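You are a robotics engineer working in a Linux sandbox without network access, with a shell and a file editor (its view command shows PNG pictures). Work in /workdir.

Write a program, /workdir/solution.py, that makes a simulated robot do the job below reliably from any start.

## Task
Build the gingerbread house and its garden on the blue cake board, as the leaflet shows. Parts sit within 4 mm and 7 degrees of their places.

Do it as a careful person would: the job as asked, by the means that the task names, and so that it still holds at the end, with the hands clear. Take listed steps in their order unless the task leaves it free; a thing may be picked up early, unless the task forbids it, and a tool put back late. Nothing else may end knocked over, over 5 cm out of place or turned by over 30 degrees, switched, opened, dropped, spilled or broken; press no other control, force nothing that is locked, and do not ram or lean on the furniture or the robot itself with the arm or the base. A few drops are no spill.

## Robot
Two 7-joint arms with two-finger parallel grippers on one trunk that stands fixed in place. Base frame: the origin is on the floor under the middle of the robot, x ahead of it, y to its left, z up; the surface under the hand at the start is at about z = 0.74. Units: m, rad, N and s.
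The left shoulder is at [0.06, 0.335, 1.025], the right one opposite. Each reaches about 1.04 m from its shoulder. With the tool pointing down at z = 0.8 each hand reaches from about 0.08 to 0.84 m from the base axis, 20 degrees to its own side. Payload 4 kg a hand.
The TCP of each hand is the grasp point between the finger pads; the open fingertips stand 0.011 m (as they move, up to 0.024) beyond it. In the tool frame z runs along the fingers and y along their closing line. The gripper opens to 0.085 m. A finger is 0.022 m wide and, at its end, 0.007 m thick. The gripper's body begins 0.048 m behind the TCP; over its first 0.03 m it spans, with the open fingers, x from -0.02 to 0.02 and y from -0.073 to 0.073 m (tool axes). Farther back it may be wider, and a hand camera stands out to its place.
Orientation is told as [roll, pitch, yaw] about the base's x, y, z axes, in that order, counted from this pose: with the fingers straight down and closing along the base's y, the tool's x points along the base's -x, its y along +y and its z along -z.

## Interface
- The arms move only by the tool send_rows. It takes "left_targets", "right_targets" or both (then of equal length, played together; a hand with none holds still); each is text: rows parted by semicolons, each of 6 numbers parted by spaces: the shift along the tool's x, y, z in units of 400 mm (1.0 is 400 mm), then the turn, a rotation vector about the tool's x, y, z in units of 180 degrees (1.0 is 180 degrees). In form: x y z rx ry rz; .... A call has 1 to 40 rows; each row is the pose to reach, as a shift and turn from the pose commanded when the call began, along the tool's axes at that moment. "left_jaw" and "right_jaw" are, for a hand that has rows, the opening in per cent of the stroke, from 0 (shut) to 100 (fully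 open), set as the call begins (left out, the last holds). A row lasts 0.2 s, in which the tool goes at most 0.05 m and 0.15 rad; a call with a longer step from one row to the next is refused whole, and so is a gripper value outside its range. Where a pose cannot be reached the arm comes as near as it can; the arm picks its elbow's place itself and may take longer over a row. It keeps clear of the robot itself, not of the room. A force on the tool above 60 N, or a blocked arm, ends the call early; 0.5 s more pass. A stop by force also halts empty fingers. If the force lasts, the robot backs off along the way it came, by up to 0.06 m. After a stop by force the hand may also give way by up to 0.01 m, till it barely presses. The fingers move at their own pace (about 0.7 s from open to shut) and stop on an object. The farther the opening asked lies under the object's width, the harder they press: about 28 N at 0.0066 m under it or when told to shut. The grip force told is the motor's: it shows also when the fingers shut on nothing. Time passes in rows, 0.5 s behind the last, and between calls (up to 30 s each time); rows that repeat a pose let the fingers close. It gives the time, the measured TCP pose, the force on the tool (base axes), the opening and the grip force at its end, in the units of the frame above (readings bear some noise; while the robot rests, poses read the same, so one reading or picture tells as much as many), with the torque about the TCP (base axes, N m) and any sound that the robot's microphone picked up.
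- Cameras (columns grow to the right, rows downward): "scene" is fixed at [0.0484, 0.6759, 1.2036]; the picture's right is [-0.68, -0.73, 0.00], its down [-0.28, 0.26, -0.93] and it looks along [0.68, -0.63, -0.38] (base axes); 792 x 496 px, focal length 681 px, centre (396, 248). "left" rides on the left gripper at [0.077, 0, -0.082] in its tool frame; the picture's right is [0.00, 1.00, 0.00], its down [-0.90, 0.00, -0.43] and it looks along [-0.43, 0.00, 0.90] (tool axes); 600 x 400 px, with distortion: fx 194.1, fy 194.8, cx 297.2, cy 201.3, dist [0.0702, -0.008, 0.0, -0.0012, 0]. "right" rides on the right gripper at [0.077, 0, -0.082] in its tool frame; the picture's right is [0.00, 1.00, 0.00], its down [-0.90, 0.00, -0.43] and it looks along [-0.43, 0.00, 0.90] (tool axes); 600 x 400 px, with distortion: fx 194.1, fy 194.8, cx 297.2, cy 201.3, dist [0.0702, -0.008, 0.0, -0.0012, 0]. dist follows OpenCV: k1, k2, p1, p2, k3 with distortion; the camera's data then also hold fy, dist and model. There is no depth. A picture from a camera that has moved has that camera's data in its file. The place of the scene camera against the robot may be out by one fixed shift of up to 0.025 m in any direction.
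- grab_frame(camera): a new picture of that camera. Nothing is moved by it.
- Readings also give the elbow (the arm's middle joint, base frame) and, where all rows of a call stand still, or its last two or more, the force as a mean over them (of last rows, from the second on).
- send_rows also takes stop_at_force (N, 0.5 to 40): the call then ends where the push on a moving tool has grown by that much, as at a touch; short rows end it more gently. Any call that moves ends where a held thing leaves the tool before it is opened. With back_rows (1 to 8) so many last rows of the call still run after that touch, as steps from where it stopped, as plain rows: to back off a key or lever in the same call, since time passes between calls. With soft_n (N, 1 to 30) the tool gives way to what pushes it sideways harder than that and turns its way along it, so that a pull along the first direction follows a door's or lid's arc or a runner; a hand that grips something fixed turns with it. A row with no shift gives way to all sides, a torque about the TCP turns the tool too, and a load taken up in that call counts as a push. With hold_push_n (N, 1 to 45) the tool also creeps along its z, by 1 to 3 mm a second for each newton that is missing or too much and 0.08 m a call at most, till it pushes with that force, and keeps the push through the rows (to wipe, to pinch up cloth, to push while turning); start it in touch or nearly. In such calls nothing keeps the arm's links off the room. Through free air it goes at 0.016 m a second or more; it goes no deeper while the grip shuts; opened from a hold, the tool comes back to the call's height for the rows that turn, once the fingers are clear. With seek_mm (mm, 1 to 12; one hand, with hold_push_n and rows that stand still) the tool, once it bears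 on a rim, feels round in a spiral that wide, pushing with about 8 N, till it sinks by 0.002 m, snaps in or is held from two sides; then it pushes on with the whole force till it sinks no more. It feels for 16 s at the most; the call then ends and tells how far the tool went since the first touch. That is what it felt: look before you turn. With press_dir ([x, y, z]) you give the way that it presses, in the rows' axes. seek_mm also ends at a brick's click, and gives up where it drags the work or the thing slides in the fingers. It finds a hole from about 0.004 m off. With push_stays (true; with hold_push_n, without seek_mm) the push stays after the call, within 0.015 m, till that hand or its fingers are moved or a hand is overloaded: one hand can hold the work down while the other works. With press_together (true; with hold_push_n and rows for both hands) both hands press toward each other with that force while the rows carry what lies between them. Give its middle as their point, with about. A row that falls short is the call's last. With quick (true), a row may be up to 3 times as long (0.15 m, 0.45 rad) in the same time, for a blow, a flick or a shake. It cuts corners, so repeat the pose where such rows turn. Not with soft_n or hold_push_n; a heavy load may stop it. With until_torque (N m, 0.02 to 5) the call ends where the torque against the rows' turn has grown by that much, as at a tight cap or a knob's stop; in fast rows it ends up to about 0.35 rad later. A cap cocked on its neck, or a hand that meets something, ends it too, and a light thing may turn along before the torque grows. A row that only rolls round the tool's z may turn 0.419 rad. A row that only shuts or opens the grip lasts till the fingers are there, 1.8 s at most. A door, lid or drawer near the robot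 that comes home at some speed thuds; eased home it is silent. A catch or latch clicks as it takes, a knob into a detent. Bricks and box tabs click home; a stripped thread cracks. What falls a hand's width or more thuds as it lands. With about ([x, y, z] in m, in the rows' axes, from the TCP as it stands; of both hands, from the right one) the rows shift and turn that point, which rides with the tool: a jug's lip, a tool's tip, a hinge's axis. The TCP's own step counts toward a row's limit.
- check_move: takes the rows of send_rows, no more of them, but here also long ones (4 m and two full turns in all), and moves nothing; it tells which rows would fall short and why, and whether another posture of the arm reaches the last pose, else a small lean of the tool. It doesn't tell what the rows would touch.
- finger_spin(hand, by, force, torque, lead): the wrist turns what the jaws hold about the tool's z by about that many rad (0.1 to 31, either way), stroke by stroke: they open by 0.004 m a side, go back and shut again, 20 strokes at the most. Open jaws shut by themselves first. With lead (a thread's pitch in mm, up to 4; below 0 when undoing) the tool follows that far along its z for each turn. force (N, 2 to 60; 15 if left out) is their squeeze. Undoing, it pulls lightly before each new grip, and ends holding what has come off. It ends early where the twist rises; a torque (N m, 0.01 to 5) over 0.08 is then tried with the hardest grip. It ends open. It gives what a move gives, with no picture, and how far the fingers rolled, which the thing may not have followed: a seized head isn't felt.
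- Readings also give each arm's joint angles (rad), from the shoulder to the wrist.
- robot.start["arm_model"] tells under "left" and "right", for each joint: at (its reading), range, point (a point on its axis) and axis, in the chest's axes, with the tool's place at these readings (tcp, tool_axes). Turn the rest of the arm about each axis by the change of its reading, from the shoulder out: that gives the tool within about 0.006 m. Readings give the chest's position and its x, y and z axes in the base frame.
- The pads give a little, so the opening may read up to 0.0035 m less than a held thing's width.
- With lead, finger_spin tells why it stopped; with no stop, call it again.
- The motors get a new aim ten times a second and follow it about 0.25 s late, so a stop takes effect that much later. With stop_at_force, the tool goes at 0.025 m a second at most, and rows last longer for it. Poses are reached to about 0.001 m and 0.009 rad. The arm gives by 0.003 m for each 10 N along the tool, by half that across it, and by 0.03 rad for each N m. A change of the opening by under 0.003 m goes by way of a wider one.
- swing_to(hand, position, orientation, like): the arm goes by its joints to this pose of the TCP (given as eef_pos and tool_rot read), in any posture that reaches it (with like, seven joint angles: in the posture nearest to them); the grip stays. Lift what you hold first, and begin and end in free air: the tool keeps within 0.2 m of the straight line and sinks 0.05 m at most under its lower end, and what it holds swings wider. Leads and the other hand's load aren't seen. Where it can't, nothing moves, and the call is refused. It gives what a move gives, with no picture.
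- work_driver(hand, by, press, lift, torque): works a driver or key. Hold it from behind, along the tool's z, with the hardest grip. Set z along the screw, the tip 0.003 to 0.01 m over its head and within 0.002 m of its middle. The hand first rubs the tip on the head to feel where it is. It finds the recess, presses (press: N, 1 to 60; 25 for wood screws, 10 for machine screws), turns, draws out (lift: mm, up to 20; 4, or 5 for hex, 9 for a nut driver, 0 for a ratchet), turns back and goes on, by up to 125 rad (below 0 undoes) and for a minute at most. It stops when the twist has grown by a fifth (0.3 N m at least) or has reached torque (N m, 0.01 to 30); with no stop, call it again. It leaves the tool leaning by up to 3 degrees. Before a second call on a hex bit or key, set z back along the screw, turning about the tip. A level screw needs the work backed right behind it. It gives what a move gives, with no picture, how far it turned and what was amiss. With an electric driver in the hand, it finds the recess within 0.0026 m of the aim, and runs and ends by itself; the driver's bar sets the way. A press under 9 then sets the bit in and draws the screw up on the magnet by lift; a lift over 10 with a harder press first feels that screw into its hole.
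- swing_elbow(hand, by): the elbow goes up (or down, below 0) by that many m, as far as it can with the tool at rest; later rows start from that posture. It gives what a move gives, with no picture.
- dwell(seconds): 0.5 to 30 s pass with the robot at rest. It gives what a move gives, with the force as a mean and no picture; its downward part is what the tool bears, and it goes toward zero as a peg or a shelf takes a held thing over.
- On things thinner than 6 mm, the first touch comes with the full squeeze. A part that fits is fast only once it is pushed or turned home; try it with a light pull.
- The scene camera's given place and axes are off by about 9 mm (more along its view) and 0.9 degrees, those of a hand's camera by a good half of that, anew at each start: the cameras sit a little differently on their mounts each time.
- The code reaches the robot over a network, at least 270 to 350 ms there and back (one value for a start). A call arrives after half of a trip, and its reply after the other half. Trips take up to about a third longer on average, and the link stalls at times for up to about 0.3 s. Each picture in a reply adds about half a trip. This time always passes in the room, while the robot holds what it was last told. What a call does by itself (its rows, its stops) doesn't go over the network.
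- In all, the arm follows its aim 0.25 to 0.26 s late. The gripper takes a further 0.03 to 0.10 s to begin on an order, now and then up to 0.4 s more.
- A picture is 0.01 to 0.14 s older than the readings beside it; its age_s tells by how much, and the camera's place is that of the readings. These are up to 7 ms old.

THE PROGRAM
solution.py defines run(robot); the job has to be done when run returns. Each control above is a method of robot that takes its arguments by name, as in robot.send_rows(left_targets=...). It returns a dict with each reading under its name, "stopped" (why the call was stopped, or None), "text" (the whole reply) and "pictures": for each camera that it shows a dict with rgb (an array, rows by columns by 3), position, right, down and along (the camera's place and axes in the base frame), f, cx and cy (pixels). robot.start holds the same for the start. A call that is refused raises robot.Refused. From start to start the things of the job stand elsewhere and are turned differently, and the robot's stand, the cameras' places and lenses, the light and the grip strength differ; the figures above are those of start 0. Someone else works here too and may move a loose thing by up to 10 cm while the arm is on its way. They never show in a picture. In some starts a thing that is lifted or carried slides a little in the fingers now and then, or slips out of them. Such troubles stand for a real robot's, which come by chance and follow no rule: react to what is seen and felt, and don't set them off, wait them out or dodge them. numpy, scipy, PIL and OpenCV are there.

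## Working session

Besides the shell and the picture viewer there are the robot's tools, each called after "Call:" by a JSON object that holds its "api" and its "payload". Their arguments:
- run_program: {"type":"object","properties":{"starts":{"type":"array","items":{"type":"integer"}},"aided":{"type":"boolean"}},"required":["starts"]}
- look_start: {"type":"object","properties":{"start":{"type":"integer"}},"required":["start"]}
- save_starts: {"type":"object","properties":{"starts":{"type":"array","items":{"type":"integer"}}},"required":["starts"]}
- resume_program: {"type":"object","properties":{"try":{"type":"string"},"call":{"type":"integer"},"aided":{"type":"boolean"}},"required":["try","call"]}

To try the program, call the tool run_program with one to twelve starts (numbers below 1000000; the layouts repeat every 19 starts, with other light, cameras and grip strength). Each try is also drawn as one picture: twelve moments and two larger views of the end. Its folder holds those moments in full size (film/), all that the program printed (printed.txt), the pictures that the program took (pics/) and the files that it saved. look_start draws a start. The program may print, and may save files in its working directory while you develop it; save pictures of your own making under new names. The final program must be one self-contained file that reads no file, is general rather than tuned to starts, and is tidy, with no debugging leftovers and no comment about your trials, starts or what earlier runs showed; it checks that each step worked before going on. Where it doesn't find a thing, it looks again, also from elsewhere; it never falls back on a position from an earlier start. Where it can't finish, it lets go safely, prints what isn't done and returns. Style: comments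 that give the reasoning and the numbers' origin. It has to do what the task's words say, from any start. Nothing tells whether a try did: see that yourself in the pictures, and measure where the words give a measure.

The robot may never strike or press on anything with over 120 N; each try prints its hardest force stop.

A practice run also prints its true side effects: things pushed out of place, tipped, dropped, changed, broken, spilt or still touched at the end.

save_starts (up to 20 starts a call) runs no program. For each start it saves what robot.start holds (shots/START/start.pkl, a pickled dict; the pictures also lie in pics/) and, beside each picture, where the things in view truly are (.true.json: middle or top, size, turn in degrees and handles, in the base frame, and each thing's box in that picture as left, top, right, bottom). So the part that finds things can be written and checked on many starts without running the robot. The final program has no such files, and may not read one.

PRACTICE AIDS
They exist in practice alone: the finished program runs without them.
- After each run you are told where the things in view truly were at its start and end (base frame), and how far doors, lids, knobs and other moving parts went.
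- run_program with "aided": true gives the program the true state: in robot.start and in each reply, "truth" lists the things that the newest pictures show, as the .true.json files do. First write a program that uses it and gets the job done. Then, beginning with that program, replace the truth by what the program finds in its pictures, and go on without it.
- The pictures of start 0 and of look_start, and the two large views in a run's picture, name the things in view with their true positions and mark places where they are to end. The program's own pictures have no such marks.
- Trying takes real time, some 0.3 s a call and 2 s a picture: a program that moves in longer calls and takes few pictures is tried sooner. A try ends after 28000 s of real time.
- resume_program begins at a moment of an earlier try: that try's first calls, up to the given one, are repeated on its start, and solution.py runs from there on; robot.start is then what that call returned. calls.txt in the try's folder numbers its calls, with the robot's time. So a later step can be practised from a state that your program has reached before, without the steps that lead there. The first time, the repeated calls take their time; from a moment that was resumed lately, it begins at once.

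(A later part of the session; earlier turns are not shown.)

```bash
cd /workdir; cat src/00_head* src/10_geometry* src/20_shapes*
```

```text
"""Builds the gingerbread house and its garden on the blue cake board.

The program keeps a model of every thing on the table and fits these models to the hand cameras'
pictures. For each step of the leaflet it plans a grasp that serves both at the part and at its
place (or a handover where none does), measures the held part against the board with both
cameras, lowers it by touch, and looks whether it sits before and after letting go.

Lengths are in mm and poses are 4 x 4 matrices; only the class Arm speaks the robot's units.
"""
import itertools
from contextlib import suppress
from functools import cached_property, lru_cache

import cv2
import numpy as np
from numpy.linalg import inv, norm
from scipy import ndimage
from scipy.spatial.transform import Rotation

RANDOM = np.random.default_rng(0)
X, Y, Z = np.eye(3)


class Trouble(Exception):
    """A step did not work out. The message says what was seen or felt; the point, if any, where things have changed."""

    def __init__(self, message, point=None):
        super().__init__(message)
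        self.point = point


# ------------------------------------------------------------------------------------ geometry

def unit(v):
    return v / np.maximum(norm(v, axis=-1, keepdims=True), 1e-9)


def dot(a, b):
    return np.einsum('...i,...i->...', a, b)


def pose(axes=np.eye(3), place=(0, 0, 0)):
    """A pose, or a stack of poses where the axes or the places are stacked."""
    result = np.zeros(np.broadcast_shapes(np.shape(axes)[:-2], np.shape(place)[:-1]) + (4, 4))
    result[..., :3, :3], result[..., :3, 3], result[..., 3, 3] = axes, place, 1
    return result


def shift(by):
    return pose(place=by)


def turn(vector):
    """The pose that turns about the origin by a rotation vector."""
    return pose(Rotation.from_rotvec(vector).as_matrix())


def spin(degrees, axis=Z):
    return turn(np.multiply.outer(np.radians(degrees), axis))


def frame(z, x, place=(0, 0, 0)):
    """The pose with this z axis and its x axis as near to x as can be."""
    z = unit(np.asarray(z, float))
    y = unit(np.cross(z, x))
    return pose(np.stack(np.broadcast_arrays(np.cross(y, z), y, z), -1), place)


def carried(by, points):
    """Points (n, 3) moved by a pose, or by each pose of a stack."""
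    return points @ np.swapaxes(by[..., :3, :3], -1, -2) + by[..., None, :3, 3]


def twist(step):
    """A pose as six numbers: its shift and its rotation vector."""
    return np.concatenate([step[..., :3, 3], Rotation.from_matrix(step[..., :3, :3]).as_rotvec()], -1)


def untwist(numbers):
    return shift(numbers[..., :3]) @ turn(numbers[..., 3:])


def ramp(value, zero, one):
    """Rises evenly from 0 to 1 between the two values."""
    return np.clip((value - zero) / (one - zero), 0, 1)


def spread(low, high, step):
    """The middles of equal cells, about a step wide, from low to high."""
    count = max(1, round(abs(high - low) / step))
    return low + (high - low) * (np.arange(count) + .5) / count


def along(line, step):
    """Points about a step apart on a polyline: places, directions and the length each stands for."""
    line = np.asarray(line, float)
    rows = []
    for a, b in zip(line, line[1:]):
        parts = spread(0, 1, step / norm(b - a))
        rows += [(a + t * (b - a), unit(b - a), norm(b - a) / len(parts)) for t in parts]
    return [np.array(column) for column in zip(*rows)]


def arc(centre, radius, first=0, last=360, count=13):
    angles = np.radians(np.linspace(first, last, count))
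    return [tuple(p) for p in centre + radius * np.c_[np.cos(angles), np.sin(angles)]]


def mirrored(half):
    """The whole of a symmetric line, from its right half."""
    return list(half) + [(-x, z) for x, z in half[::-1] if x]


def directions(count):
    """Unit vectors spread evenly over the sphere (a golden-angle spiral)."""
    z, angle = spread(-1, 1, 2 / count), 2.399963 * np.arange(count)
    return np.c_[np.sqrt(1 - z * z) * np.cos(angle), np.sqrt(1 - z * z) * np.sin(angle), z]


def table_of(rows, *names):
    """Stacks groups of rows into named columns; a group gives an array or one value per column."""
    columns = [[np.broadcast_to(value, (len(group[0]),) + ((3,) if name.endswith('3') else ()))
                for name, value in zip(names, group)] for group in rows]
    return {name.rstrip('3'): np.concatenate([group[k] for group in columns])
            for k, name in enumerate(names)}


# -------------------------------------------------------------------------------------- shapes

# What a surface looks like. ICING is a thin bright line; PLAIN is never looked for.
BISCUIT, GREEN, RED, BLUE, WOOD, WHITE, ICING, PLAIN = range(8)
SHARP, ROUND, LINE = range(3)
NONE = np.zeros(3)


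class Prism:
    """An outline (anticlockwise, in the two other axes) drawn out along an axis."""

    def __init__(self, outline, axis, low, high, face=PLAIN, side=None):
        self.outline, self.axis, self.ends = np.array(outline, float), axis, (low, high)
        self.face, self.side = face, face if side is None else side
        self.box = np.array([self.lift(self.outline.min(0), low), self.lift(self.outline.max(0), high)])

    def lift(self, flat, level=0.):
        return np.insert(np.asarray(flat, float), self.axis, level, axis=-1)

    def flat_distance(self, flat):
        """Distance of points in the outline's plane from the outline, below 0 inside."""
        edge = np.roll(self.outline, -1, 0) - self.outline
        away = flat[..., None, :] - self.outline
        foot = np.clip(dot(away, edge) / dot(edge, edge), 0, 1)
        distance = norm(away - foot[..., None] * edge, axis=-1).min(-1)
        crosses = (away[..., 1] < 0) != (away[..., 1] < edge[:, 1])
        left = (edge[:, 0] * away[..., 1] - edge[:, 1] * away[..., 0]) * edge[:, 1] > 0
        return np.where((crosses & left).sum(-1) % 2, -distance, distance)

    def distance(self, grid):
        flat = np.stack(np.meshgrid(*[g for k, g in enumerate(grid) if k != self.axis], indexing='ij'), -1)
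        across = np.expand_dims(self.flat_distance(flat), self.axis)
        level = np.ix_(*grid)[self.axis]
        beyond = np.maximum(self.ends[0] - level, level - self.ends[1])
        return np.where((across > 0) & (beyond > 0), np.hypot(across, beyond), np.maximum(across, beyond))

    def rim(self, step):
        flat, tangent, length = along([*self.outline, self.outline[0]], step)
        return flat, self.lift(tangent), self.lift(tangent[:, ::-1] * (1, -1)), length

    def patches(self, step):
        low, high = self.outline.min(0), self.outline.max(0)
        grid = np.array(list(itertools.product(*[spread(a, b, step) for a, b in zip(low, high)])))
        inner = grid[self.flat_distance(grid) < 0]
        for level, sign in zip(self.ends, (-1, 1)):
            yield self.lift(inner, level), self.lift((0, 0), sign), np.prod(high - low) / len(grid), self.face
        flat, _, outward, length = self.rim(step)
        levels = spread(*self.ends, step)
        for level in levels:
            yield self.lift(flat, level), outward, length * np.ptp(self.ends) / len(levels), self.side

    def corners(self, step):
        flat = np.vstack([self.outline, self.rim(step)[0]])
        return np.vstack([self.lift(flat, level) for level in self.ends])

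    def edges(self, step):
        flat, tangent, outward, _ = self.rim(step)
        for level, sign in zip(self.ends, (-1, 1)):
            at, normal = self.lift(flat, level), self.lift((0, 0), sign)
            if self.face == GREEN:      # the green coat ends 1.3 mm inside the biscuit's edge
                yield at - 1.3 * outward, tangent, normal, outward, 0, SHARP, GREEN, PLAIN
            yield at, tangent, normal, outward, 0, SHARP, PLAIN if self.face == GREEN else self.face, self.side
        after = unit(np.roll(self.outline, -1, 0) - self.outline)[:, ::-1] * (1, -1)
        before = np.roll(after, 1, 0)
        convex = before[:, 0] * after[:, 1] > before[:, 1] * after[:, 0]
        for level in spread(*self.ends, step):
            yield (self.lift(self.outline[convex], level), self.lift((0, 0), 1), self.lift(before[convex]),
                   self.lift(after[convex]), 0, SHARP, self.side, self.side)


def block(x, y, z, look=PLAIN):
    return Prism([(x[0], y[0]), (x[1], y[0]), (x[1], y[1]), (x[0], y[1])], 2, *z, look)


def peg(x, y, radius, z, look=PLAIN):
    return Prism(arc((x, y), radius)[:-1], 2, *z, look)


class Rod:
    """All within a radius of a line piece; with both ends alike it is a ball."""

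    def __init__(self, a, b, radius, look=PLAIN):
        self.a, self.b, self.radius, self.face = np.array(a, float), np.array(b, float), radius, look
        self.way, self.length = unit(self.b - self.a), norm(self.b - self.a)
        self.box = np.array([np.minimum(a, b) - radius, np.maximum(a, b) + radius])

    def distance(self, grid):
        away = np.stack(np.meshgrid(*grid, indexing='ij'), -1) - self.a
        return norm(away - np.clip(away @ self.way, 0, self.length)[..., None] * self.way, axis=-1) - self.radius

    def patches(self, step):
        count = max(12, round(4 * np.pi * (self.radius / step) ** 2))
        out = directions(count)
        centres = np.where((out @ self.way > 0)[:, None], self.b, self.a)
        yield centres + self.radius * out, out, 4 * np.pi * self.radius ** 2 / count, self.face
        if self.length:
            angles = spread(0, 360, min(60, np.degrees(step / self.radius)))
            out = (frame(self.way, self.way[::-1] + (1, 2, 3)) @ spin(angles))[:, :3, 0]
            for centre, _, length in zip(*along([self.a, self.b], step)):
                yield centre + self.radius * out, out, length * 2 * np.pi * self.radius / len(out), self.face

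    def corners(self, step):
        return np.vstack([group[0] for group in self.patches(step)])

    def edges(self, step):
        """A round thing's outline lies a radius beside its axis, square to the line of sight."""
        ways = directions(round(2 * np.pi * self.radius / step) + 2)
        for end, outward in ((self.a, -self.way), (self.b, self.way)):
            yield np.tile(end, (len(ways), 1)), ways, outward, NONE, self.radius, ROUND, self.face, self.face
        for side in (-1, 1) if self.length else ():
            yield along([self.a, self.b], step)[0], side * self.way, NONE, NONE, self.radius, ROUND, self.face, self.face


class Shape:
    """Solids and icing lines, with what is needed to see, avoid and grasp them."""

    def __init__(self, name, solids, icing=(), alike=(np.eye(4),), step=3, cell=1, far=15):
        self.name, self.solids, self.icing, self.alike = name, solids, icing, np.array(alike)
        self.step, self.cell, self.far = step, cell, far    # of edge points; of the distance grid; how far that reaches
        boxes = np.array([solid.box for solid in solids])
        self.box = np.array([boxes[:, 0].min(0), boxes[:, 1].max(0)])
        self.middle, self.radius = self.box.mean(0), norm(self.box[1] - self.box[0]) / 2
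        self.keys = self.corners = np.array(list(itertools.product(*self.box.T)))   # a pose's error is told at the keys

    @cached_property
    def field(self):
        grid = [np.arange(low - self.far, high + self.far + self.cell, self.cell) for low, high in self.box.T]
        field = np.full([len(g) for g in grid], self.far, np.float16)
        for solid in self.solids:
            near = tuple(slice(*np.searchsorted(g, (low - self.far, high + self.far)))
                         for g, (low, high) in zip(grid, solid.box.T))
            field[near] = np.minimum(field[near], solid.distance([g[n] for g, n in zip(grid, near)]))
        return field

    def distance(self, points):
        """Distance of points (in the shape's frame) from its surface, below 0 inside."""
        index = ((points - self.box[0] + self.far) / self.cell + .5).astype(int)
        return self.field.take(np.ravel_multi_index(np.moveaxis(index, -1, 0), self.field.shape, 'clip')).astype(float)

    def blocks(self, eye, points):
        """Which lines from the eye to the points pass through the shape."""
        rays = points - eye + 1e-9
        lengths = norm(rays, axis=1)
        near, far = (self.box[0] - eye) / rays, (self.box[1] - eye) / rays
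        enter = np.maximum(np.minimum(near, far).max(1), 40 / lengths)      # from outside the camera's case
        leave = np.minimum(np.maximum(near, far).min(1), 1 - 1.5 / lengths)
        counts = np.maximum(np.ceil((leave - enter) * lengths / (2 * self.cell)), 0).astype(int)
        ray = np.repeat(np.arange(len(points)), counts)
        share = (np.arange(len(ray)) - (np.cumsum(counts) - counts)[ray] + .5) / counts[ray]
        tried = eye + rays[ray] * (enter[ray] + share * (leave - enter)[ray])[:, None]
        return np.bincount(ray[self.distance(tried) < -.6 * self.cell], minlength=len(points)) > 0

    def lines(self, step):
        """Icing on the first solid's faces: places, tangents, normals and lengths."""
        plate = self.solids[0]
        for line, sides in self.icing:
            flat, tangent, length = along(line, step)
            for sign in sides:
                yield plate.lift(flat, plate.ends[sign > 0] + sign * .5), plate.lift(tangent), sign * Y, length

    @cached_property
    def edges(self):
        rows = [group for solid in self.solids if solid.face != PLAIN for group in solid.edges(self.step)]
        rows += [(at, tangent, normal, NONE, 0, LINE, ICING, ICING) for at, tangent, normal, _ in self.lines(self.step)]
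        return table_of(rows, 'at3', 'tangent3', 'first3', 'second3', 'radius', 'kind', 'look', 'other')

    @lru_cache(None)
    def patches(self, step, icing=True):
        """Bits of the outer surface, with their normals, areas and looks."""
        rows = [group for solid in self.solids for group in solid.patches(step)]
        # Icing counts as 4 mm wide, twice what it is, since it tells the plates apart.
        rows += [(at, normal, 4 * length, ICING) for at, _, normal, length in self.lines(step) if icing]
        found = table_of(rows, 'at3', 'normal3', 'area', 'look')
        outer = self.distance(found['at'] + 1.5 * self.cell * found['normal']) > .3
        return {name: column[outer] for name, column in found.items()}

    @lru_cache(None)
    def sample(self, count):
        """So many patches that have a look, each standing for the same area: places, normals, looks, that area."""
        patches = self.patches(self.step)
        area = np.cumsum(patches['area'] * (patches['look'] != PLAIN))
        taken = np.searchsorted(area, (np.arange(count) + RANDOM.random(count)) / count * area[-1])
        return *(patches[name][taken].astype(np.float32) for name in ('at', 'normal')), patches['look'][taken], area[-1] / count

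    @cached_property
    def skin(self):
        """Points on the surface, too close together for a 7 mm plate to pass between them."""
        return np.vstack([self.patches(6)['at']] + [s.corners(6) for s in self.solids if isinstance(s, Prism)])

    def apart(self, a, b):
        """How far two poses of the shape differ, at the worst point; poses that look alike count as one."""
        return norm(carried(a @ self.alike, self.keys) - carried(b, self.keys), axis=-1).max(-1).min()


# The kit, measured in calibrated close pictures. A plate is 7 mm thick along its y, its foot's
# middle is the origin and z is up. Slots are 9 mm wide.

def plate(name, half, icing=(), face=BISCUIT):
    lines = [(line, (-1, 1)) for line in icing]
    return Shape(name, [Prism(mirrored(half), 1, -3.5, 3.5, face, BISCUIT)], lines, spin([0, 180]))


def gable(name, doorway, icing):
    half = doorway + [(31.5, 2), (31.5, 28), (40.5, 28), (40.5, 2), (42.5, 0), (52, 0), (52, 29), (63, 43.8),
                      (58.6, 48), (54.3, 43.7), (0, 98)]
    return plate(name, half, icing + [mirrored([(28.5, 60), (0, 88.5)])])


def picket(x):
    return [(x + 6.7, 20.5), (x + 6.7, 28), (x, 36), (x - 6.7, 28), (x - 6.7, 20.5)]


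def zigzag(x, side):
    return [(x + 3 * (-1) ** k, side * (16 + 7 * k)) for k in range(7)]


WALL = plate('wall', [(60, 0), (60, 56), (48.5, 56), (46.5, 54), (46.5, 28), (37.5, 28), (37.5, 54), (35.5, 56)],
             [[(s * x, 15.5), (s * x, 37.5)] for s in (-1, 1) for x in (7, 17, 27)]
             + [[(s * 7, z), (s * 27, z)] for s in (-1, 1) for z in (15.5, 26.5, 37.5)])
DOOR = gable('door gable', [(0, 40), (8.5, 36), (12, 28), (12, 0), (29.5, 0)],
             [mirrored([(16.3, 1), (16.3, 28), (11.5, 39), (0, 43.5)]), arc((0, 62), 8.3)])
WINDOW = gable('window gable', [(29.5, 0)], [arc((0, 39.5), 14), [(-14, 39.5), (14, 39.5)], [(0, 25.5), (0, 53.5)]])
TIERS = [(28, 0), (28, 3), (17, 25), (23.5, 25), (12.5, 46), (18.5, 46)]
FORKED = plate('forked tree half', TIERS + [(10, 64), (6.5, 64), (4.5, 62), (4.5, 32)], face=GREEN)
POINTED = plate('pointed tree half', [(4.5, 32), (4.5, 2), (6.5, 0)] + TIERS + [(8.5, 67), (13, 67), (0, 94)], face=GREEN)
FENCE = plate('fence', [(40, 0)] + picket(33.3)[1:] + picket(11.1),
              [[(-37, 13.7), (37, 13.7)]] + [[(x, 9.5), (x, 29)] for x in (-33.3, -11.1, 11.1, 33.3)])
GATE = plate('gate', [(20, 0), (20, 34), (11, 41.5), (0, 45)])
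ROOF = Shape('roof panel', [Prism(mirrored([(37.5, -62), (37.5, 62)]), 1, -3.5, 3.5, BISCUIT),
                            Rod((0, 4.5, 0), (0, 12.5, 0), 8, RED)],
             [(zigzag(x, side), (1,)) for x in range(-30, 31, 15) for side in (-1, 1)], spin([0, 180], Y))
CHIMNEY = Shape('chimney', [Prism(mirrored([(0, 15), (15, 0), (18.5, 0), (19, 7.5), (11, 16), (11, 42)]), 1, -12, 12, BISCUIT),
                            block((-12, 12), (-13, 13), (42, 46), WHITE)], alike=spin([0, 180]))
LOLLIPOP = Shape('lollipop', [Rod((0, 0, 52), (0, 0, 52), 12, RED), Rod((0, 0, 3), (0, 0, 42), 3, WHITE)],
                 alike=spin(np.arange(0, 360, 15)), step=2)
LOLLIPOP.keys = np.array([(0, 0, 0), (0, 0, 52.)])
BALL = Shape('ball', LOLLIPOP.solids[:1], step=2)
PARTS = [WALL, DOOR, WINDOW, ROOF, CHIMNEY, FORKED, POINTED, LOLLIPOP, GATE, FENCE]


def cake_board():
    """The board: origin in the middle of its top, x along its length, the fence on the side of -y."""
    outline = sum((arc((133.2 * i, 83.3 * j), 14, a, a + 90, 4)
                   for i, j, a in ((1, 1, 0), (-1, 1, 90), (-1, -1, 180), (1, -1, 270))), [])
    solids = [Prism(outline, 2, -12, 0, BLUE, PLAIN)]

    def channel(x, y, way, spans, stop):
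        """Two rows of icing beads 6.8 mm to either side of a plate's place, and a stop at each end."""
        middle, across = np.array((x, y, 3.9)), np.cross(Z, way)
        for side in (-1, 1):
            for span in spans:
                solids.append(Rod(*(middle + side * 6.8 * across + np.outer(span, way)), 2.5, WHITE))
            solids.append(Rod(*(middle + side * stop * way + np.outer((-3, 3), across)), 2.5, WHITE))

    channel(0, -80, X, [(-16, 16)], 23.3)
    for side in (-1, 1):
        channel(36 * side, 25, Y, [(-30, 30)], 63.3)
        channel(90 * side, -80, X, [(-36, 36)], 43.3)
        channel(108 * side, 30, X, [(-26.2, -12), (12, 26.2)], 31.3)
        solids.append(peg(80 * side, -35, 7.7, (0, 13.2), WHITE))
    return Shape('cake board', solids, step=6)


BOARD = cake_board()
# For a first fit: only the edges of the blue that no row of beads runs beside.
BARE_BOARD = Shape('cake board', BOARD.solids[:1], step=6)
BARE_BOARD.edges = {name: column[BARE_BOARD.edges['at'][:, 1] > -60] for name, column in BARE_BOARD.edges.items()}


def rails(x, y):
    """The two strips of wood between which plates stand in a rack."""
    return [block(x, sorted((y + 4.3 * side, y + 9.3 * side)), (0, 8)) for side in (-1, 1)]


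# The two racks, with the origin on their tops, and where the kit's standing parts come in them.
RACK = Shape('rack', [block((-177.5, 72.5), (-29.5, 229.5), (-8, 0), WOOD)]
             + [strip for y in (0, 65, 130, 195) for strip in rails((-174, 70), y)], step=8)
TRAY = Shape('tray', [block((-36.5, 213.5), (-34.5, 273.5), (-8, 0), WOOD), *rails((-32, 32), 0), *rails((-33, 211), 70)]
             + [block((-33, 211), (y - 4, y + 4), (0, 10)) for y in (168, 241)]
             + [peg(x, 0, 9, (0, 18)) for x in (120, 180)], step=8)
PACKED = {RACK: [(shape, shift((x, 65 * row, 0)))
                 for x, column in ((0, (WALL, WALL, DOOR, WINDOW)), (-135, (FORKED, FORKED, POINTED, POINTED)))
                 for row, shape in enumerate(column)],
          TRAY: [(GATE, shift((0, 0, 0))), (FENCE, shift((26, 70, 0))), (FENCE, shift((150, 70, 0)))]}
BASES = [BOARD, BARE_BOARD, RACK, TRAY]


# The hand behind its fingers, in the tool frame: its body, the wrist and the cameras.
PALM = Shape('hand', [block((-20, 20), (-36, 36), (-95, -52)), peg(0, 0, 40, (-150, -92)), peg(0, 0, 47, (-350, -150)),
                      block((-58, -30), (-20, 20), (-120, -78)), block((35, 87), (-45, 45), (-162, -138)),
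                      Prism([(30, -130), (82, -124), (100, -90), (70, -80), (58, -106), (30, -112)], 1, -22, 22)])


def gripper(width):
    """The hand in the tool frame at about this opening."""
    return linkage(4 * max(round(width / 4), 0))


@lru_cache(12)
def linkage(width):
    """Each finger hangs on a four-bar linkage with 57.5 mm links."""
    a = width / 2
    tip = fingertip(width)
    elbow = np.array([57 + 5 * a / 42.5, -65 - 24 * a / 42.5])
    links = [(8, -78), (31, -92), elbow + (3, -7), elbow + (8, 0), (a + 32, tip - 48), (a + 16, tip - 38),
             (a + 3, tip - 38), (a + 1, tip - 46)]
    profiles = [([(a, tip - 38), (a + 7.5, tip - 38), (a + 7.5, tip), (a, tip)], 11),
                ([(a + 7.5, tip - 38), (a + 16, tip - 38), (a + 13, tip - 7), (a + 7.5, tip - 5)], 8), (links, 20)]
    solids = [Prism((np.array(outline) * (side, 1))[::side], 0, -half, half)
              for outline, half in profiles for side in (-1, 1)]
    hand = Shape('hand', solids + PALM.solids, cell=2, far=30)
    hand.skin = hand.skin[(hand.skin[:, 2] > -100) | (np.arange(len(hand.skin)) % 3 == 0)]      # the wrist is smooth
    return hand


def fingertip(width):
    """How far the fingers reach beyond the TCP: 11 mm when open, 24 mm when shut."""
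    return np.sqrt(57.5 ** 2 - (width / 2 - 5.7) ** 2) - 33.1
```

```bash
cd /workdir; cat src/30_vision* 
```

```text
# -------------------------------------------------------------------------------------- vision

# The hand camera in the tool frame, as its pictures give it; the true mount is found at each start.
MOUNT = shift((76.8, 0, -81.4)) @ turn((-.3486, -.3486, 1.5413))
PIXEL = .6      # scatter of one edge point; thrice what is seen, since neighbours err alike


def spreads(shifts, turns):
    """The covariance of a twist with these standard deviations (mm, rad)."""
    return np.diag(np.r_[np.broadcast_to(shifts, 3), np.broadcast_to(turns, 3)] ** 2.)


def seen_from(at, doubt):
    """The covariance of a twist at this pose, as that of a twist at the origin."""
    axes = at[:3, :3]
    change = np.block([[axes, np.cross(at[:3, 3], axes.T).T], [0 * axes, axes]])
    return change @ doubt @ change.T


class Body:
    """A thing and its pose: in the base frame or, while an arm holds it, in that arm's tool frame."""

    def __init__(self, shape, at, doubt=spreads(5, .05)):
        self.shape, self.pose, self.doubt, self.arm, self.seat = shape, at, doubt, None, None

    def place(self, view=None):
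        """Its pose in the base frame, now or in a view."""
        if self.arm is None:
            return self.pose
        return (view.tools[self.arm] if view else self.arm.tool) @ self.pose

    def middle(self):
        return carried(self.place(), self.shape.middle[None])[0]

    def loosen(self, shifts, turns):
        """Allows for its having moved by so much about its middle."""
        self.doubt = seen_from(shift(self.shape.middle), spreads(shifts, turns))


def white_of(rgb):
    """The camera's colour cast, from the bright grey pixels (mostly the table)."""
    pixels = rgb[::4, ::4].reshape(-1, 3).astype(float)
    grey = pixels[(pixels.min(1) > 120) & (pixels.max(1) < 245) & (np.ptp(pixels, axis=1) < 40)]
    return np.median(grey / grey[:, :1], axis=0) if len(grey) > 500 else np.full(3, np.nan)


def looks_of(rgb):
    """How much each pixel has each look (0 to 255), by colour ratios that shade hardly changes."""
    r, g, b = np.moveaxis(rgb + 8, -1, 0)
    warm, rich = np.log(r / g), np.log(r / b)
    maps = np.zeros((PLAIN + 1,) + r.shape, np.float32)
    maps[RED] = ramp(warm - .3 * rich, .35, .6)
    maps[GREEN] = ramp(warm, .18, -.05) * ramp(rich - warm, .35, .55)
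    brown = ramp(rich, .25, .5) * ramp(warm, .05, .15) * (1 - maps[RED]) * (1 - maps[GREEN])
    # Biscuit and wood lie on two near curves; this line between them sorts 98 % of their pixels.
    # Beside green, biscuit is blurred into the colour of wood.
    maps[BISCUIT] = brown * np.maximum(ramp(warm + .57 * b / r, .565, .615), cv2.dilate(maps[GREEN], np.ones((5, 5))))
    maps[WOOD] = brown - maps[BISCUIT]
    maps[BLUE] = ramp(-rich, .35, .6)
    maps[WHITE] = ramp(np.abs(rich), .55, .3) * ramp(b, 50, 90)
    maps[ICING] = ramp(cv2.morphologyEx(b, cv2.MORPH_TOPHAT, np.ones((9, 9))), 10, 45)
    maps[PLAIN] = 1
    return (maps * ramp(np.maximum(r, np.maximum(g, b)), 30, 50) * 255).astype(np.uint8)


class View:
    """Where a hand camera stands and how both hands stand in its way; with a picture once it is taken."""

    def __init__(self, arm, tools, widths, rgb=None):
        self.arm, self.tools, self.rgb = arm, tools, rgb
        self.hands = [(gripper(widths[a]), tools[a]) for a in tools]
        self.wobble, self.covers = Body(None, np.eye(4)), {}

    @cached_property
    def looks(self):
        return looks_of((self.rgb / np.nanmedian(self.arm.whites, axis=0)).astype(np.float32))

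    @cached_property
    def likes(self):
        """How far each pixel speaks for each surface; one of no known look, as on a blurred edge, says little."""
        looks = np.moveaxis(self.looks[:PLAIN], 0, -1).astype(np.float32)
        unknown = np.maximum(255 - looks[..., :ICING].sum(-1, keepdims=True), 0)
        return np.minimum(looks @ LIKE.T + .4 * unknown, 255).astype(np.uint8)

    @cached_property
    def features(self):
        points, marks = cv2.SIFT_create().detectAndCompute(cv2.cvtColor(self.rgb, cv2.COLOR_RGB2GRAY), None)
        return np.array([point.pt for point in points]), marks

    @property
    def camera(self):
        return self.tools[self.arm] @ self.arm.mount.pose @ self.wobble.pose

    def pixels(self, points):
        """Pixels of points in the camera frame, and which of them are in the picture."""
        lens = self.arm.lens
        k1, k2, p1, p2, k3 = lens['dist']
        depth = np.maximum(points[..., 2], 1)
        x, y = points[..., 0] / depth, points[..., 1] / depth
        rr = np.minimum(x * x + y * y, 4)       # the lens formula folds back far outside the picture
        grow = 1 + rr * (k1 + rr * (k2 + rr * k3))
        u = lens['f'] * (x * grow + 2 * p1 * x * y + p2 * (rr + 2 * x * x)) + lens['cx']
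        v = lens['fy'] * (y * grow + 2 * p2 * x * y + p1 * (rr + 2 * y * y)) + lens['cy']
        rows, columns = lens['rgb'].shape[:2]
        return np.stack([u, v], -1), (depth > 20) & (u > 3) & (u < columns - 4) & (v > 3) & (v < rows - 4)

    def rays(self, pixels):
        """The lines of sight of pixels, as unit vectors in the base frame."""
        lens = self.arm.lens
        matrix = np.array([(lens['f'], 0, lens['cx']), (0, lens['fy'], lens['cy']), (0, 0, 1)])
        flat = cv2.undistortPoints(np.array(pixels, float).reshape(-1, 1, 2), matrix, np.array(lens['dist']))[:, 0]
        return unit(np.c_[flat, np.ones(len(flat))]) @ self.camera[:3, :3].T

    def unexplained(self, bodies):
        """The pixels that neither a hand nor one of the bodies covers; the board and racks cover nothing."""
        rows, columns = self.rgb.shape[:2]
        grid = np.mgrid[1.5:columns:4, 1.5:rows:4].T
        eye, far = self.camera[:3, 3], None
        covered = np.zeros(grid.shape[:2], np.uint8)
        for shape, at in self.hands + [(body.shape, body.place(self)) for body in bodies if body.shape not in BASES]:
            if (shape, at.tobytes()) not in self.covers:
                far = eye + 1200 * self.rays(grid) if far is None else far
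                self.covers[shape, at.tobytes()] = shape.blocks(carried(inv(at), eye[None])[0], carried(inv(at), far))
            covered |= self.covers[shape, at.tobytes()].reshape(covered.shape)
        covered = cv2.dilate(cv2.resize(covered, (columns, rows), interpolation=cv2.INTER_NEAREST), np.ones((5, 5)))
        return (covered == 0) & (self.rgb.max(-1) > 40)

    def hidden(self, points, bodies, hands=True):
        """Which points (base frame) lie behind one of the bodies or a hand."""
        eye = self.camera[:3, 3]
        result = np.zeros(len(points), bool)
        for shape, at in self.hands * hands + [(body.shape, body.place(self)) for body in bodies]:
            back = inv(at)
            result[~result] = shape.blocks(carried(back, eye[None])[0], carried(back, points[~result]))
        return result

    def outline(self, body, bodies, every=1):
        """The body's edge points that show in this view, in its frame: places, outward ways, looks."""
        edges = {name: column[::every] for name, column in body.shape.edges.items()}
        at = body.place(self)
        into = inv(self.camera) @ at
        sight = unit(inv(into)[:3, 3] - edges['at'])
        outward = np.cross(edges['tangent'], sight)
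        steep = norm(outward, axis=1) > .25     # an edge seen end on has no clear sides
        outward = unit(outward)
        first, second = dot(edges['first'], sight), dot(edges['second'], sight)
        sharp, line = edges['kind'] == SHARP, edges['kind'] == LINE
        # A sharp edge shows where one of its faces turns away, or where the two differ in look.
        border = (first > .1) & (edges['look'] != edges['other'])
        shows = np.where(sharp, border | (first * second < 0), np.where(line, first > .3, dot(outward, edges['first']) >= 0))
        look = np.where(sharp & ~border & (first < .1), edges['other'], edges['look'])
        toward = np.where((first > 0)[:, None], edges['second'], edges['first'])
        outward[sharp & (dot(outward, toward) < 0)] *= -1
        # The line of sight touches a ball or a rod a little nearer than its middle.
        lean = (edges['radius'] / norm(inv(into)[:3, 3] - edges['at'], axis=1))[:, None]
        points = edges['at'] + edges['radius'][:, None] * (outward * np.sqrt(np.maximum(1 - lean ** 2, 0)) + sight * lean)
        keep = np.flatnonzero(shows & steep & (look != PLAIN) & self.pixels(carried(into, points))[1])
        # A point just outside the edge must be in plain view too, or the edge cannot be told.
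        beside = carried(at, points[keep] + np.where(line[keep], 0, 1.5)[:, None] * outward[keep])
        lost = self.hidden(beside, bodies)
        # Nor can biscuit be told against biscuit behind it.
        brown = ~lost & (look[keep] == BISCUIT)
        behind = beside[brown] + 300 * unit(beside[brown] - self.camera[:3, 3])
        lost[brown] = self.hidden(behind, [other for other in bodies if other.shape in PARTS], hands=False)
        # Nor a stick with beads or a ring near it: lines of sight are followed down to 2 mm above the board.
        for board, by in itertools.product([b for b in bodies if b.shape is BOARD and b is not body], (-2, 1.5, 4)):
            white = ~lost & (look[keep] == WHITE)
            near = carried(at, points[keep[white]] + by * outward[keep[white]])
            sights = unit(near - self.camera[:3, 3])
            lengths = (near[:, 2] - board.pose[2, 3] - 2) / np.maximum(-sights[:, 2], .1)
            lost[white] = self.hidden(near + lengths[:, None] * sights, [board], hands=False)
        keep = keep[~lost]
        if self.rgb is not None:    # black pixels are a hand's, where its model falls short
            u, v = (self.pixels(carried(into, points[keep]))[0].T + .5).astype(int)
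            keep = keep[self.rgb[v, u].max(-1) > 40]
        return points[keep], outward[keep], look[keep]

    def slopes(self, body, points, outward):
        """Pixels of edge points, their run per mm outward, and the edges' answers to twists of body and camera."""
        into = inv(self.camera) @ body.place(self)
        seen, seen_outward = carried(into, points), outward @ into[:3, :3].T
        pixels = self.pixels(seen)[0]
        run = (self.pixels(seen + .1 * seen_outward)[0] - pixels) / .1
        scale = norm(run, axis=1, keepdims=True)
        return (pixels, run / scale, scale * np.c_[outward, np.cross(points, outward)],
                -scale * np.c_[seen_outward, np.cross(seen, seen_outward)])

    def offsets(self, pixels, ways, look, reach):
        """How many pixels along its way the picture has each edge, and how clear that edge is (0 to 1)."""
        steps = np.arange(-reach - 2.5, reach + 2.6, .5)
        u, v = np.moveaxis(pixels[:, None] + steps[:, None] * ways[:, None], -1, 0).astype(np.float32)
        rows = len(self.rgb)
        colour = cv2.remap(self.rgb.astype(np.float32), u, v, cv2.INTER_LINEAR, borderMode=cv2.BORDER_REPLICATE)
        line = (look == ICING)[:, None]
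        sheet = (np.where(line, BISCUIT, look[:, None]) * rows + np.clip(v, 0, rows - 1)).astype(np.float32)
        alike = cv2.remap(np.vstack(self.looks), u, sheet, cv2.INTER_LINEAR) / 255

        def near(values, by):
            return values[:, 4 + by:len(steps) - 4 + by]

        blue = colour[..., 2]
        ridge = near(blue, 0) - (near(blue, -4) + near(blue, 4)) / 2
        change = near(colour, 2) - near(colour, -2)
        strength = np.select([line, look[:, None] == GREEN], [ridge, change @ (1, -1, 0)], norm(change, axis=-1))
        # White on the white table shows only by being brighter than its shadow.
        brighter = (look == WHITE)[:, None] * ramp(near(blue, -3) - near(blue, 3), 5, 30)
        inner, outer = np.maximum(near(alike, -3), near(alike, -4)), np.minimum(near(alike, 3), near(alike, 4))
        fits = np.where(line, np.maximum(near(alike, -4), near(alike, 4)), inner * np.maximum(1 - outer / np.maximum(inner, .01), brighter))
        before, here, after = strength[:, :-2], strength[:, 1:-1], strength[:, 2:]
        clear = fits[:, 1:-1] * ramp(here, 8, 40) * ((here >= before) & (here > after))
        best = np.arange(len(pixels)), np.argmax(clear * np.exp(-(steps[5:-5] / reach) ** 2), axis=1)
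        bend = np.minimum(before[best] - 2 * here[best] + after[best], -1e-6)
        return steps[5:-5][best[1]] + .25 * np.clip((before[best] - after[best]) / bend, -2, 2), clear[best]


WOBBLE = spreads(.3, .0015)     # what calibration leaves of a camera's error, anew in each view


def weighed(slopes, trust, look):
    """Least-squares weights of edge points. Blur makes a whole outline seem up to 0.3 pixels too fat or too thin."""
    shared = trust * (look != ICING)
    return slopes.T * trust - np.outer(slopes.T @ shared, shared) / (shared.sum() + 1 / .3 ** 2)


def fit(views, movers, bodies, reaches=(6, 4, 3, 2, 2), mounts=(), start=None):
    """Moves the movers (and mounts) till their edges lie on those in the pictures.

    Each one's pose and doubt count as what is known beforehand, and are replaced by the result.
    The bodies are all that may stand in the way; the first mover may start from another pose.
    Returns for each mover how many of its edge points should show and what share of these was
    found within a pixel.
    """
    unknown = [*movers, *mounts, *(view.wobble for view in views)]
    known = [(u.pose, inv(u.doubt)) for u in (*movers, *mounts)] + [(np.eye(4), inv(WOBBLE))] * len(views)
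    columns = {u: np.arange(6 * k, 6 * k + 6) for k, u in enumerate(unknown)}
    bodies = list({*bodies, *movers})
    outlines = {}
    if start is not None:
        movers[0].pose = start
    for count, reach in enumerate(reaches):
        blocks, tally = [], {mover: np.zeros(2) for mover in movers}
        for view, mover in itertools.product(views, movers):
            if count % 2 == 0:
                outlines[view, mover] = view.outline(mover, bodies)
            points, outward, look = outlines[view, mover]
            if len(points):
                pixels, ways, by_body, by_camera = view.slopes(mover, points, outward)
                offset, clear = view.offsets(pixels, ways, look, reach)
                moving = [mover, view.wobble] + [view.arm.mount] * (view.arm.mount in mounts)
                blocks.append((np.concatenate([columns[u] for u in moving]),
                               np.hstack([by_body, by_camera, by_camera][:len(moving)]), offset, clear, look))
                tally[mover] += len(points), np.sum((clear > .3) & (np.abs(offset) < 1))
        step = np.zeros(6 * len(unknown))
        for tolerance in reach * np.array([1, .5, .3, .2, .2]):
            weight, pull = np.zeros((len(step), len(step))), np.zeros(len(step))
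            for u, (before, sure) in zip(unknown, known):
                weight[np.ix_(columns[u], columns[u])] = sure
                pull[columns[u]] = sure @ twist(inv(u.pose) @ before)
            for index, slopes, offset, clear, look in blocks:
                trust = clear / PIXEL ** 2 / (1 + ((offset - slopes @ step[index]) / tolerance / 2) ** 2) ** 2
                weights = weighed(slopes, trust, look)
                weight[np.ix_(index, index)] += weights @ slopes
                pull[index] += weights @ offset
            step = np.linalg.solve(weight, pull)
        for u in unknown:
            u.pose = u.pose @ untwist(step[columns[u]])
    doubt = inv(weight)
    for u in unknown:
        u.doubt = doubt[np.ix_(columns[u], columns[u])]
    return [(shown, found / max(shown, 1)) for shown, found in tally.values()]


def blur_of(shape, doubt):
    """The standard deviation of the shape's worst known key point."""
    slopes = np.concatenate([np.broadcast_to(np.eye(3), (len(shape.keys), 3, 3)),
                             np.cross(shape.keys[:, None], np.eye(3))], -1)
    return np.sqrt(np.einsum('kij,jl,kil->k', slopes, doubt, slopes).max())


def foreseen(view, body, bodies):
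    """The blur that would be left of a body's pose after a picture from this view."""
    points, outward, look = view.outline(body, bodies, 2)
    slopes = view.slopes(body, points, outward)[2]
    return blur_of(body.shape, inv(inv(body.doubt) + weighed(slopes, np.full(len(look), 1 / PIXEL ** 2), look) @ slopes))
```

```bash
cd /workdir; cat src/40_search*
```

```text
# -------------------------------------------------------------------------------------- search

def find_leaflet(views, table):
    """The leaflet as a body, from features of its print that two pictures share; None if too few do."""
    points = [np.zeros((0, 3))]
    for one, other in itertools.combinations(views, 2):
        pairs = cv2.BFMatcher().knnMatch(one.features[1], other.features[1], 2)
        pairs = np.array([(a.queryIdx, a.trainIdx) for a, b in pairs if a.distance < .8 * b.distance])
        if len(pairs):
            eyes = one.camera[:3, 3], other.camera[:3, 3]
            rays = one.rays(one.features[0][pairs[:, 0]]), other.rays(other.features[0][pairs[:, 1]])
            across = np.cross(*rays)
            depths = [dot(np.cross(eyes[1] - eyes[0], ray), across) / (dot(across, across) + 1e-9) for ray in rays[::-1]]
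            a, b = (eye + depth[:, None] * ray for eye, depth, ray in zip(eyes, depths, rays))
            points.append((a + b)[(norm(a - b, axis=1) < 12) & (norm(across, axis=1) > .2) & (depths[0] > 100)] / 2)
    points = np.vstack(points) - table * Z
    points = points[(points[:, 2] > 25) & (points[:, 2] < 260) & (norm(points, axis=1) < 1300)]
    if len(points) < 40:
        return None
    # Slid down a slope of 60 degrees, the card's points fall on the line of its foot.
    turns = spin(np.arange(-45, 45, .5))
    local = carried(inv(turns), points)
    feet = local[..., 0] - local[..., 2] / np.tan(np.radians(60))
    levels = np.arange(500, 1200, 2)
    votes = [np.convolve(np.histogram(foot, levels)[0], np.hanning(11), 'same') for foot in feet]
    way, level = np.unravel_index(np.argmax(votes), np.shape(votes))
    on = np.abs(feet[way] - levels[level]) < 10
    ends = np.sort(local[way, on, 1])[[1, -2]] if on.sum() > 30 else (0, 0)
    # The print is 385 mm wide, with a margin of 20. What is not seen of it may lie on either side.
    return leaflet(turns[way] @ shift((np.median(feet[way, on]), np.mean(ends), table)),
                   max(410 - np.ptp(ends) / 2, 215)) if 280 < np.ptp(ends) < 430 else None


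def leaflet(foot, half):
    """A card of size A3 that leans back at 60 degrees from the middle of its foot."""
    return Body(Shape('leaflet', [Prism([(0, 0), (230, 0), (152, 263)], 1, -half, half)], cell=3), foot)


# How far a pixel of each look (columns) speaks for a surface (rows). At a half it says nothing
# either way: icing lies on biscuit, and parts stand on the board and the racks.
LIKE = np.array([[1, .5, .5, 0, 0, 0, .6], [.7, 1, 0, 0, 0, 0, 0], [0, 0, 1, 0, 0, 0, .5], [.5, .5, .5, 1, 0, 0, .3],
                 [.7, .5, .5, 0, 1, 0, .3], [0, 0, 0, 0, 0, .55, .45], [.4, 0, 0, 0, 0, 0, .6], [0] * 7], np.float32)
TELLING = 2 * LIKE.max(1) - 1       # the most that a surface can say; white says little on a white table


class Witness:
    """Judges poses of a shape by the colours that the pictures have where it would be."""

    def __init__(self, shape, views, bodies, holder=None):
        self.shape = shape
        self.sights = [(view, inv(view.camera) @ (view.tools[holder] if holder else np.eye(4)), view.unexplained(bodies))
                       for view in views]

    def judge(self, poses, count=600, hides=None):
        """For each pose the area (square pixels) that speaks for it less that against it, and the most that could."""
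        at, normal, look, each = self.shape.sample(count)
        gain, shown = np.zeros((2, len(poses)))
        for view, eye, free in self.sights:
            into = (eye @ poses).astype(np.float32)
            seen = carried(into, at)
            facing = -np.einsum('nij,ni->nj', into[:, :3, :3], into[:, :3, 3]) @ normal.T - dot(at, normal)
            which, patch = np.nonzero(facing > 0)
            seen = seen[which, patch]
            pixels, inside = view.pixels(seen)
            u, v = ((pixels.T + .5) * inside).astype(int)
            area = (inside & free[v, u]) * facing[which, patch] * each * view.arm.lens['f'] ** 2 / dot(seen, seen) ** 1.5
            if hides:
                area *= ~view.hidden(carried(view.camera, seen), hides, hands=False)
            gain += np.bincount(which, area * (view.likes[v, u, look[patch]] / 127.5 - 1), len(poses))
            shown += np.bincount(which, area * TELLING[look[patch]], len(poses))
        return gain, shown

    def spots(self, look, points):
        """Which points have this look in the pictures that show them, of which there must be two."""
        votes, seen = np.zeros((2, len(points)))
        for view, eye, free in self.sights:
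            pixels, inside = view.pixels(carried(eye.astype(np.float32), points.astype(np.float32)))
            u, v = (pixels[inside].T + .5).astype(int)
            votes[inside] += free[v, u] * cv2.dilate(view.looks[look], np.ones((3, 3)))[v, u] / 255
            seen[inside] += free[v, u]
        return (votes > 1.5) & (votes > .65 * seen)

    def climb(self, poses, floor=-np.inf, keep=50):
        """Improves the best of the poses by ever smaller random steps; returns the best few."""
        flat = self.shape in BASES

        def score(tried, count):
            gain = self.judge(tried, count)[0]
            sunk = floor - 3 - carried(tried, self.shape.sample(100)[0])[..., 2].min(1)
            return gain - np.abs(gain) * ramp(sunk, 0, 10)

        middle = shift(self.shape.middle)
        poses = poses[np.argsort(-score(poses, 100))[:keep]]
        for size in np.geomspace(.3, .02, 8 if flat else 14):
            steps = RANDOM.normal(size=(len(poses), 400 // keep, 6)) * size * np.repeat((.6 * self.shape.radius, 1), 3)
            steps *= (RANDOM.random(steps.shape) < .6) * ((1, 1, 0, 0, 0, 1) if flat else 1)
            steps[:, 0] = 0
            tried = poses[:, None] @ middle @ untwist(steps.reshape(-1, 6)).reshape(len(poses), -1, 4, 4) @ inv(middle)
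            scores = score(tried.reshape(-1, 4, 4), 100 if size > .1 else 300).reshape(len(poses), -1)
            poses = tried[np.arange(len(poses)), scores.argmax(1)][np.argsort(-scores.max(1))]
            keep = max(6, round(keep * .8))
            poses = poses[:keep]
        return poses


def nearest_views(views, point, count):
    """The views that have the point in plain sight, the nearest first."""
    showing = [view for view in views
               if view.pixels(carried(inv(view.camera), point[None]))[1][0] and not view.hidden(point[None], [])[0]]
    return sorted(showing, key=lambda view: norm(view.camera[:3, 3] - point))[:count]


def guesses(shape, look, spots, count=2000):
    """Random poses that put a patch of this look on one of the spots: upright, lying, or any way."""
    rests = np.array([np.eye(4), spin(90, X), spin(-90, X), spin(90, Y)])[RANDOM.integers(4, size=count)]
    leans = turn(RANDOM.normal(size=(count, 3)) * RANDOM.choice((.02, .2, 1), (count, 1)))
    turns = spin(RANDOM.uniform(0, 360, count)) @ (np.eye(4) if shape in BASES else leans @ rests)
    at, normal, looks, _ = shape.sample(600)
    anchors = RANDOM.choice(at[(looks == look) & ((normal[:, 2] > .9) | (shape not in BASES))], count)
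    return shift(RANDOM.choice(spots, count)) @ turns @ shift(-anchors)


def sightings(shape, views, bodies, low, high, floor):
    """Yields, for the largest unexplained blobs of the shape's colour between two corners, the
    poses that explain the blob best and the views that show it."""
    look = RED if shape in (ROOF, LOLLIPOP) else shape.solids[0].face
    grid = np.stack(np.meshgrid(*map(np.arange, low, high, (6, 6, 6))), -1)
    spots = Witness(shape, views, bodies).spots(look, grid.reshape(-1, 3)).reshape(grid.shape[:3])
    blobs = ndimage.label(ndimage.maximum_filter(spots, 5 if shape in BASES else 3))[0] * spots
    sizes = np.bincount(blobs[spots])
    for blob in np.argsort(-sizes)[:4]:
        if sizes[blob] > sizes.max() / (4 if shape in BASES else 20):
            points = grid[blobs == blob]
            near = nearest_views(views, np.median(points, axis=0), 5)
            if len(near) > 1:
                yield Witness(shape, near, bodies).climb(guesses(shape, look, points), floor), near


def credit(body, views, bodies):
    """How well the pictures bear out a body's pose: its colours' share for less against, and its area."""
    others = [other for other in bodies if other is not body]
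    hides = [body] + [other for other in others if other.shape in BASES]
    gain, shown = Witness(body.shape, views, others, body.arm).judge(body.pose[None], hides=hides)
    return gain[0] / max(shown[0], 1), shown[0]


def stick_scores(views, body, bodies, ways):
    """For each way from a lollipop's ball, the length (pixels) over which the pictures show a stick there.

    A stick is a white stripe that differs from what lies on either side of it, if only by its
    shading. Where there is plainly none, a third of the length counts against the way.
    """
    scores = np.zeros(len(ways))
    for view in views:
        into = inv(view.camera) @ body.place(view)
        ball, axes = carried(into, LOLLIPOP.keys)[1], ways @ into[:3, :3].T
        points = ball + np.arange(14, 51, 3)[:, None, None] * axes
        pixels, inside = view.pixels(points)
        lengths = norm(view.pixels(points + 3 * axes)[0] - pixels, axis=-1)
        clear = norm(np.cross(unit(points), ball), axis=-1) > 14.5      # of the ball
        beside = 3 + 1.7 * norm(points, axis=-1, keepdims=True) / view.arm.lens['f']
        across = unit(np.cross(axes, points))
        rgb = view.rgb.astype(np.float32)
        left, *middle, right = (cv2.remap(rgb, view.pixels(points + by * across)[0].astype(np.float32), None, cv2.INTER_LINEAR)
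                                for by in (-beside, -1.5, 0, 1.5, beside))
        u, v = np.moveaxis((pixels + .5) * inside[..., None], -1, 0).astype(int)
        contrast = np.min([(np.max(middle, 0) - side)[..., 2] for side in (left, right)], 0)
        shows = view.looks[WHITE, v, u] / 255 * ramp(contrast, 4, 20) * ramp(np.min(middle, 0)[..., 2] / (np.max(middle, 0)[..., 2] + 1), .4, .6)
        scores += np.sum(lengths * (inside & clear & view.unexplained(bodies)[v, u]) * (4 * shows - 1) / 3, 0)
    return scores


def measure_lollipop(body, views, bodies):
    """The ball is easy to find, but the stick may point any way from it; so all ways are tried."""
    others = [other for other in bodies if other is not body]
    ball = Body(BALL, body.pose, body.doubt)
    ball.arm = body.arm
    if not measure(ball, views, others):
        return False
    ways = np.vstack([-Z, directions(4000)])
    scores = stick_scores(views, ball, others, ways)
    if scores.max() < 12:       # no stick shows, which is in order only if it is thought to be hidden
        if scores[0] > -4:
            body.pose, body.doubt = ball.pose, ball.doubt
        return scores[0] > -4
    way = ways[np.argmax(scores * (1 - ramp(np.arccos(-ways[:, 2]), 0, .6) / 4))]
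    ways = unit(way + RANDOM.normal(0, .03, (300, 3)))
    scores = stick_scores(views, ball, others, ways)
    way = unit(ways[scores >= .9 * scores.max()].mean(0))
    centre = shift(LOLLIPOP.keys[1])
    swing = centre @ frame(-way, X) @ inv(centre)
    body.pose = body.pose @ swing
    body.doubt = body.doubt + seen_from(centre, spreads(0, np.arccos(-way[2])))
    fit(views, [body], bodies, (2, 2, 2), start=ball.pose @ swing)
    return True


def measure(body, views, bodies, hint=None):
    """Fits a body to the pictures, near where it is thought to be; returns whether they bear it out.

    The fit is tried with a short and a long reach for the edges, from the hinted pose and, unless
    most edges are found, from those of many likely poses that agree best with the colours.
    An unlikely result must be up to a third better than a likely one.
    """
    if body.shape is LOLLIPOP:
        return measure_lollipop(body, views, bodies)
    known, best, result = (body.pose, body.doubt), (0, 0), None

    def starts():
        yield known[0], (2, 2, 2)
        yield (known[0], (6, 4, 3, 2, 2)) if hint is None else (hint, (3, 2, 2))
        if best[1] < .65:
            steps = RANDOM.multivariate_normal(np.zeros(6), known[1], 3000) * RANDOM.choice((1, 2, 5), (3000, 1))
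            poses = known[0] @ untwist(steps)
            witness = Witness(body.shape, views, [other for other in bodies if other is not body], body.arm)
            for at in poses[np.argsort(-witness.judge(poses, 100)[0])[:4]]:
                yield at, (5, 3, 2, 2)

    for start, reaches in starts():
        body.pose, body.doubt = known
        shown, share = fit(views, [body], bodies, reaches, start=start)[0]
        colours, moved = credit(body, views, bodies)[0], twist(inv(known[0]) @ body.pose)
        worth = share * (1 + min(colours, 1)) * (1 - ramp(np.sqrt(moved @ inv(known[1]) @ moved), 1.5, 4.5) / 4)
        if shown > 12 and share > .4 and colours > .1 and worth > 1.03 * best[0]:
            best, result = (worth, share), (body.pose, body.doubt)
    body.pose, body.doubt = result or known
    return result is not None


def search(shape, views, bodies, low, high, floor):
    """Looks for a part between two corners; returns it as a body, or None."""
    best, found = 0, None
    for poses, near in sightings(shape, views, bodies, low, high, floor):
        poses = [at for k, at in enumerate(poses) if all(shape.apart(at, other) > 4 for other in poses[:k])]
        # Half a turn leaves a roof panel as it was, but swaps the zigs and zags of its icing.
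        for at in poses + [at @ ROOF.alike[1] for at in poses if shape is ROOF]:
            body = Body(shape, at, spreads(4, .1))
            _, share = fit(near, [body], bodies, (5, 4, 3, 2))[0]
            colours, area = credit(body, near, bodies)
            if share > .4 and colours > .25 and share * colours * area ** .2 > best:
                best, found = share * colours * area ** .2, body
    return found


def search_base(shape, views, bodies, table):
    """Looks for the board or a rack on the table; returns it as a body, or None."""
    top = table - shape.box[0, 2]
    best, found = 0, None
    for poses, near in sightings(shape, views, bodies, (250, -750, top), (1050, 750, top + 1), -np.inf):
        # The slabs are nearly square, so each quarter turn is tried; beads or packed parts tell the right one.
        centre = shift(shape.solids[0].box.mean(0))
        for quarter in spin([0, 90, 180, 270]):
            body = Body(shape, poses[0] @ centre @ quarter @ inv(centre), spreads((15, 15, 1), (.002, .002, .08)))
            _, share = fit(near, [body], bodies, (12, 8, 6, 4, 3, 2))[0]
            packed = [credit(Body(part, body.pose @ at), near, bodies)[0] for part, at in PACKED.get(shape, ())]
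            worth = share * max(credit(body, near, bodies)[0], 0) * (1 + np.mean(packed or [0]))
            if worth > max(best, .1):
                best, found = worth, body
    return found
```

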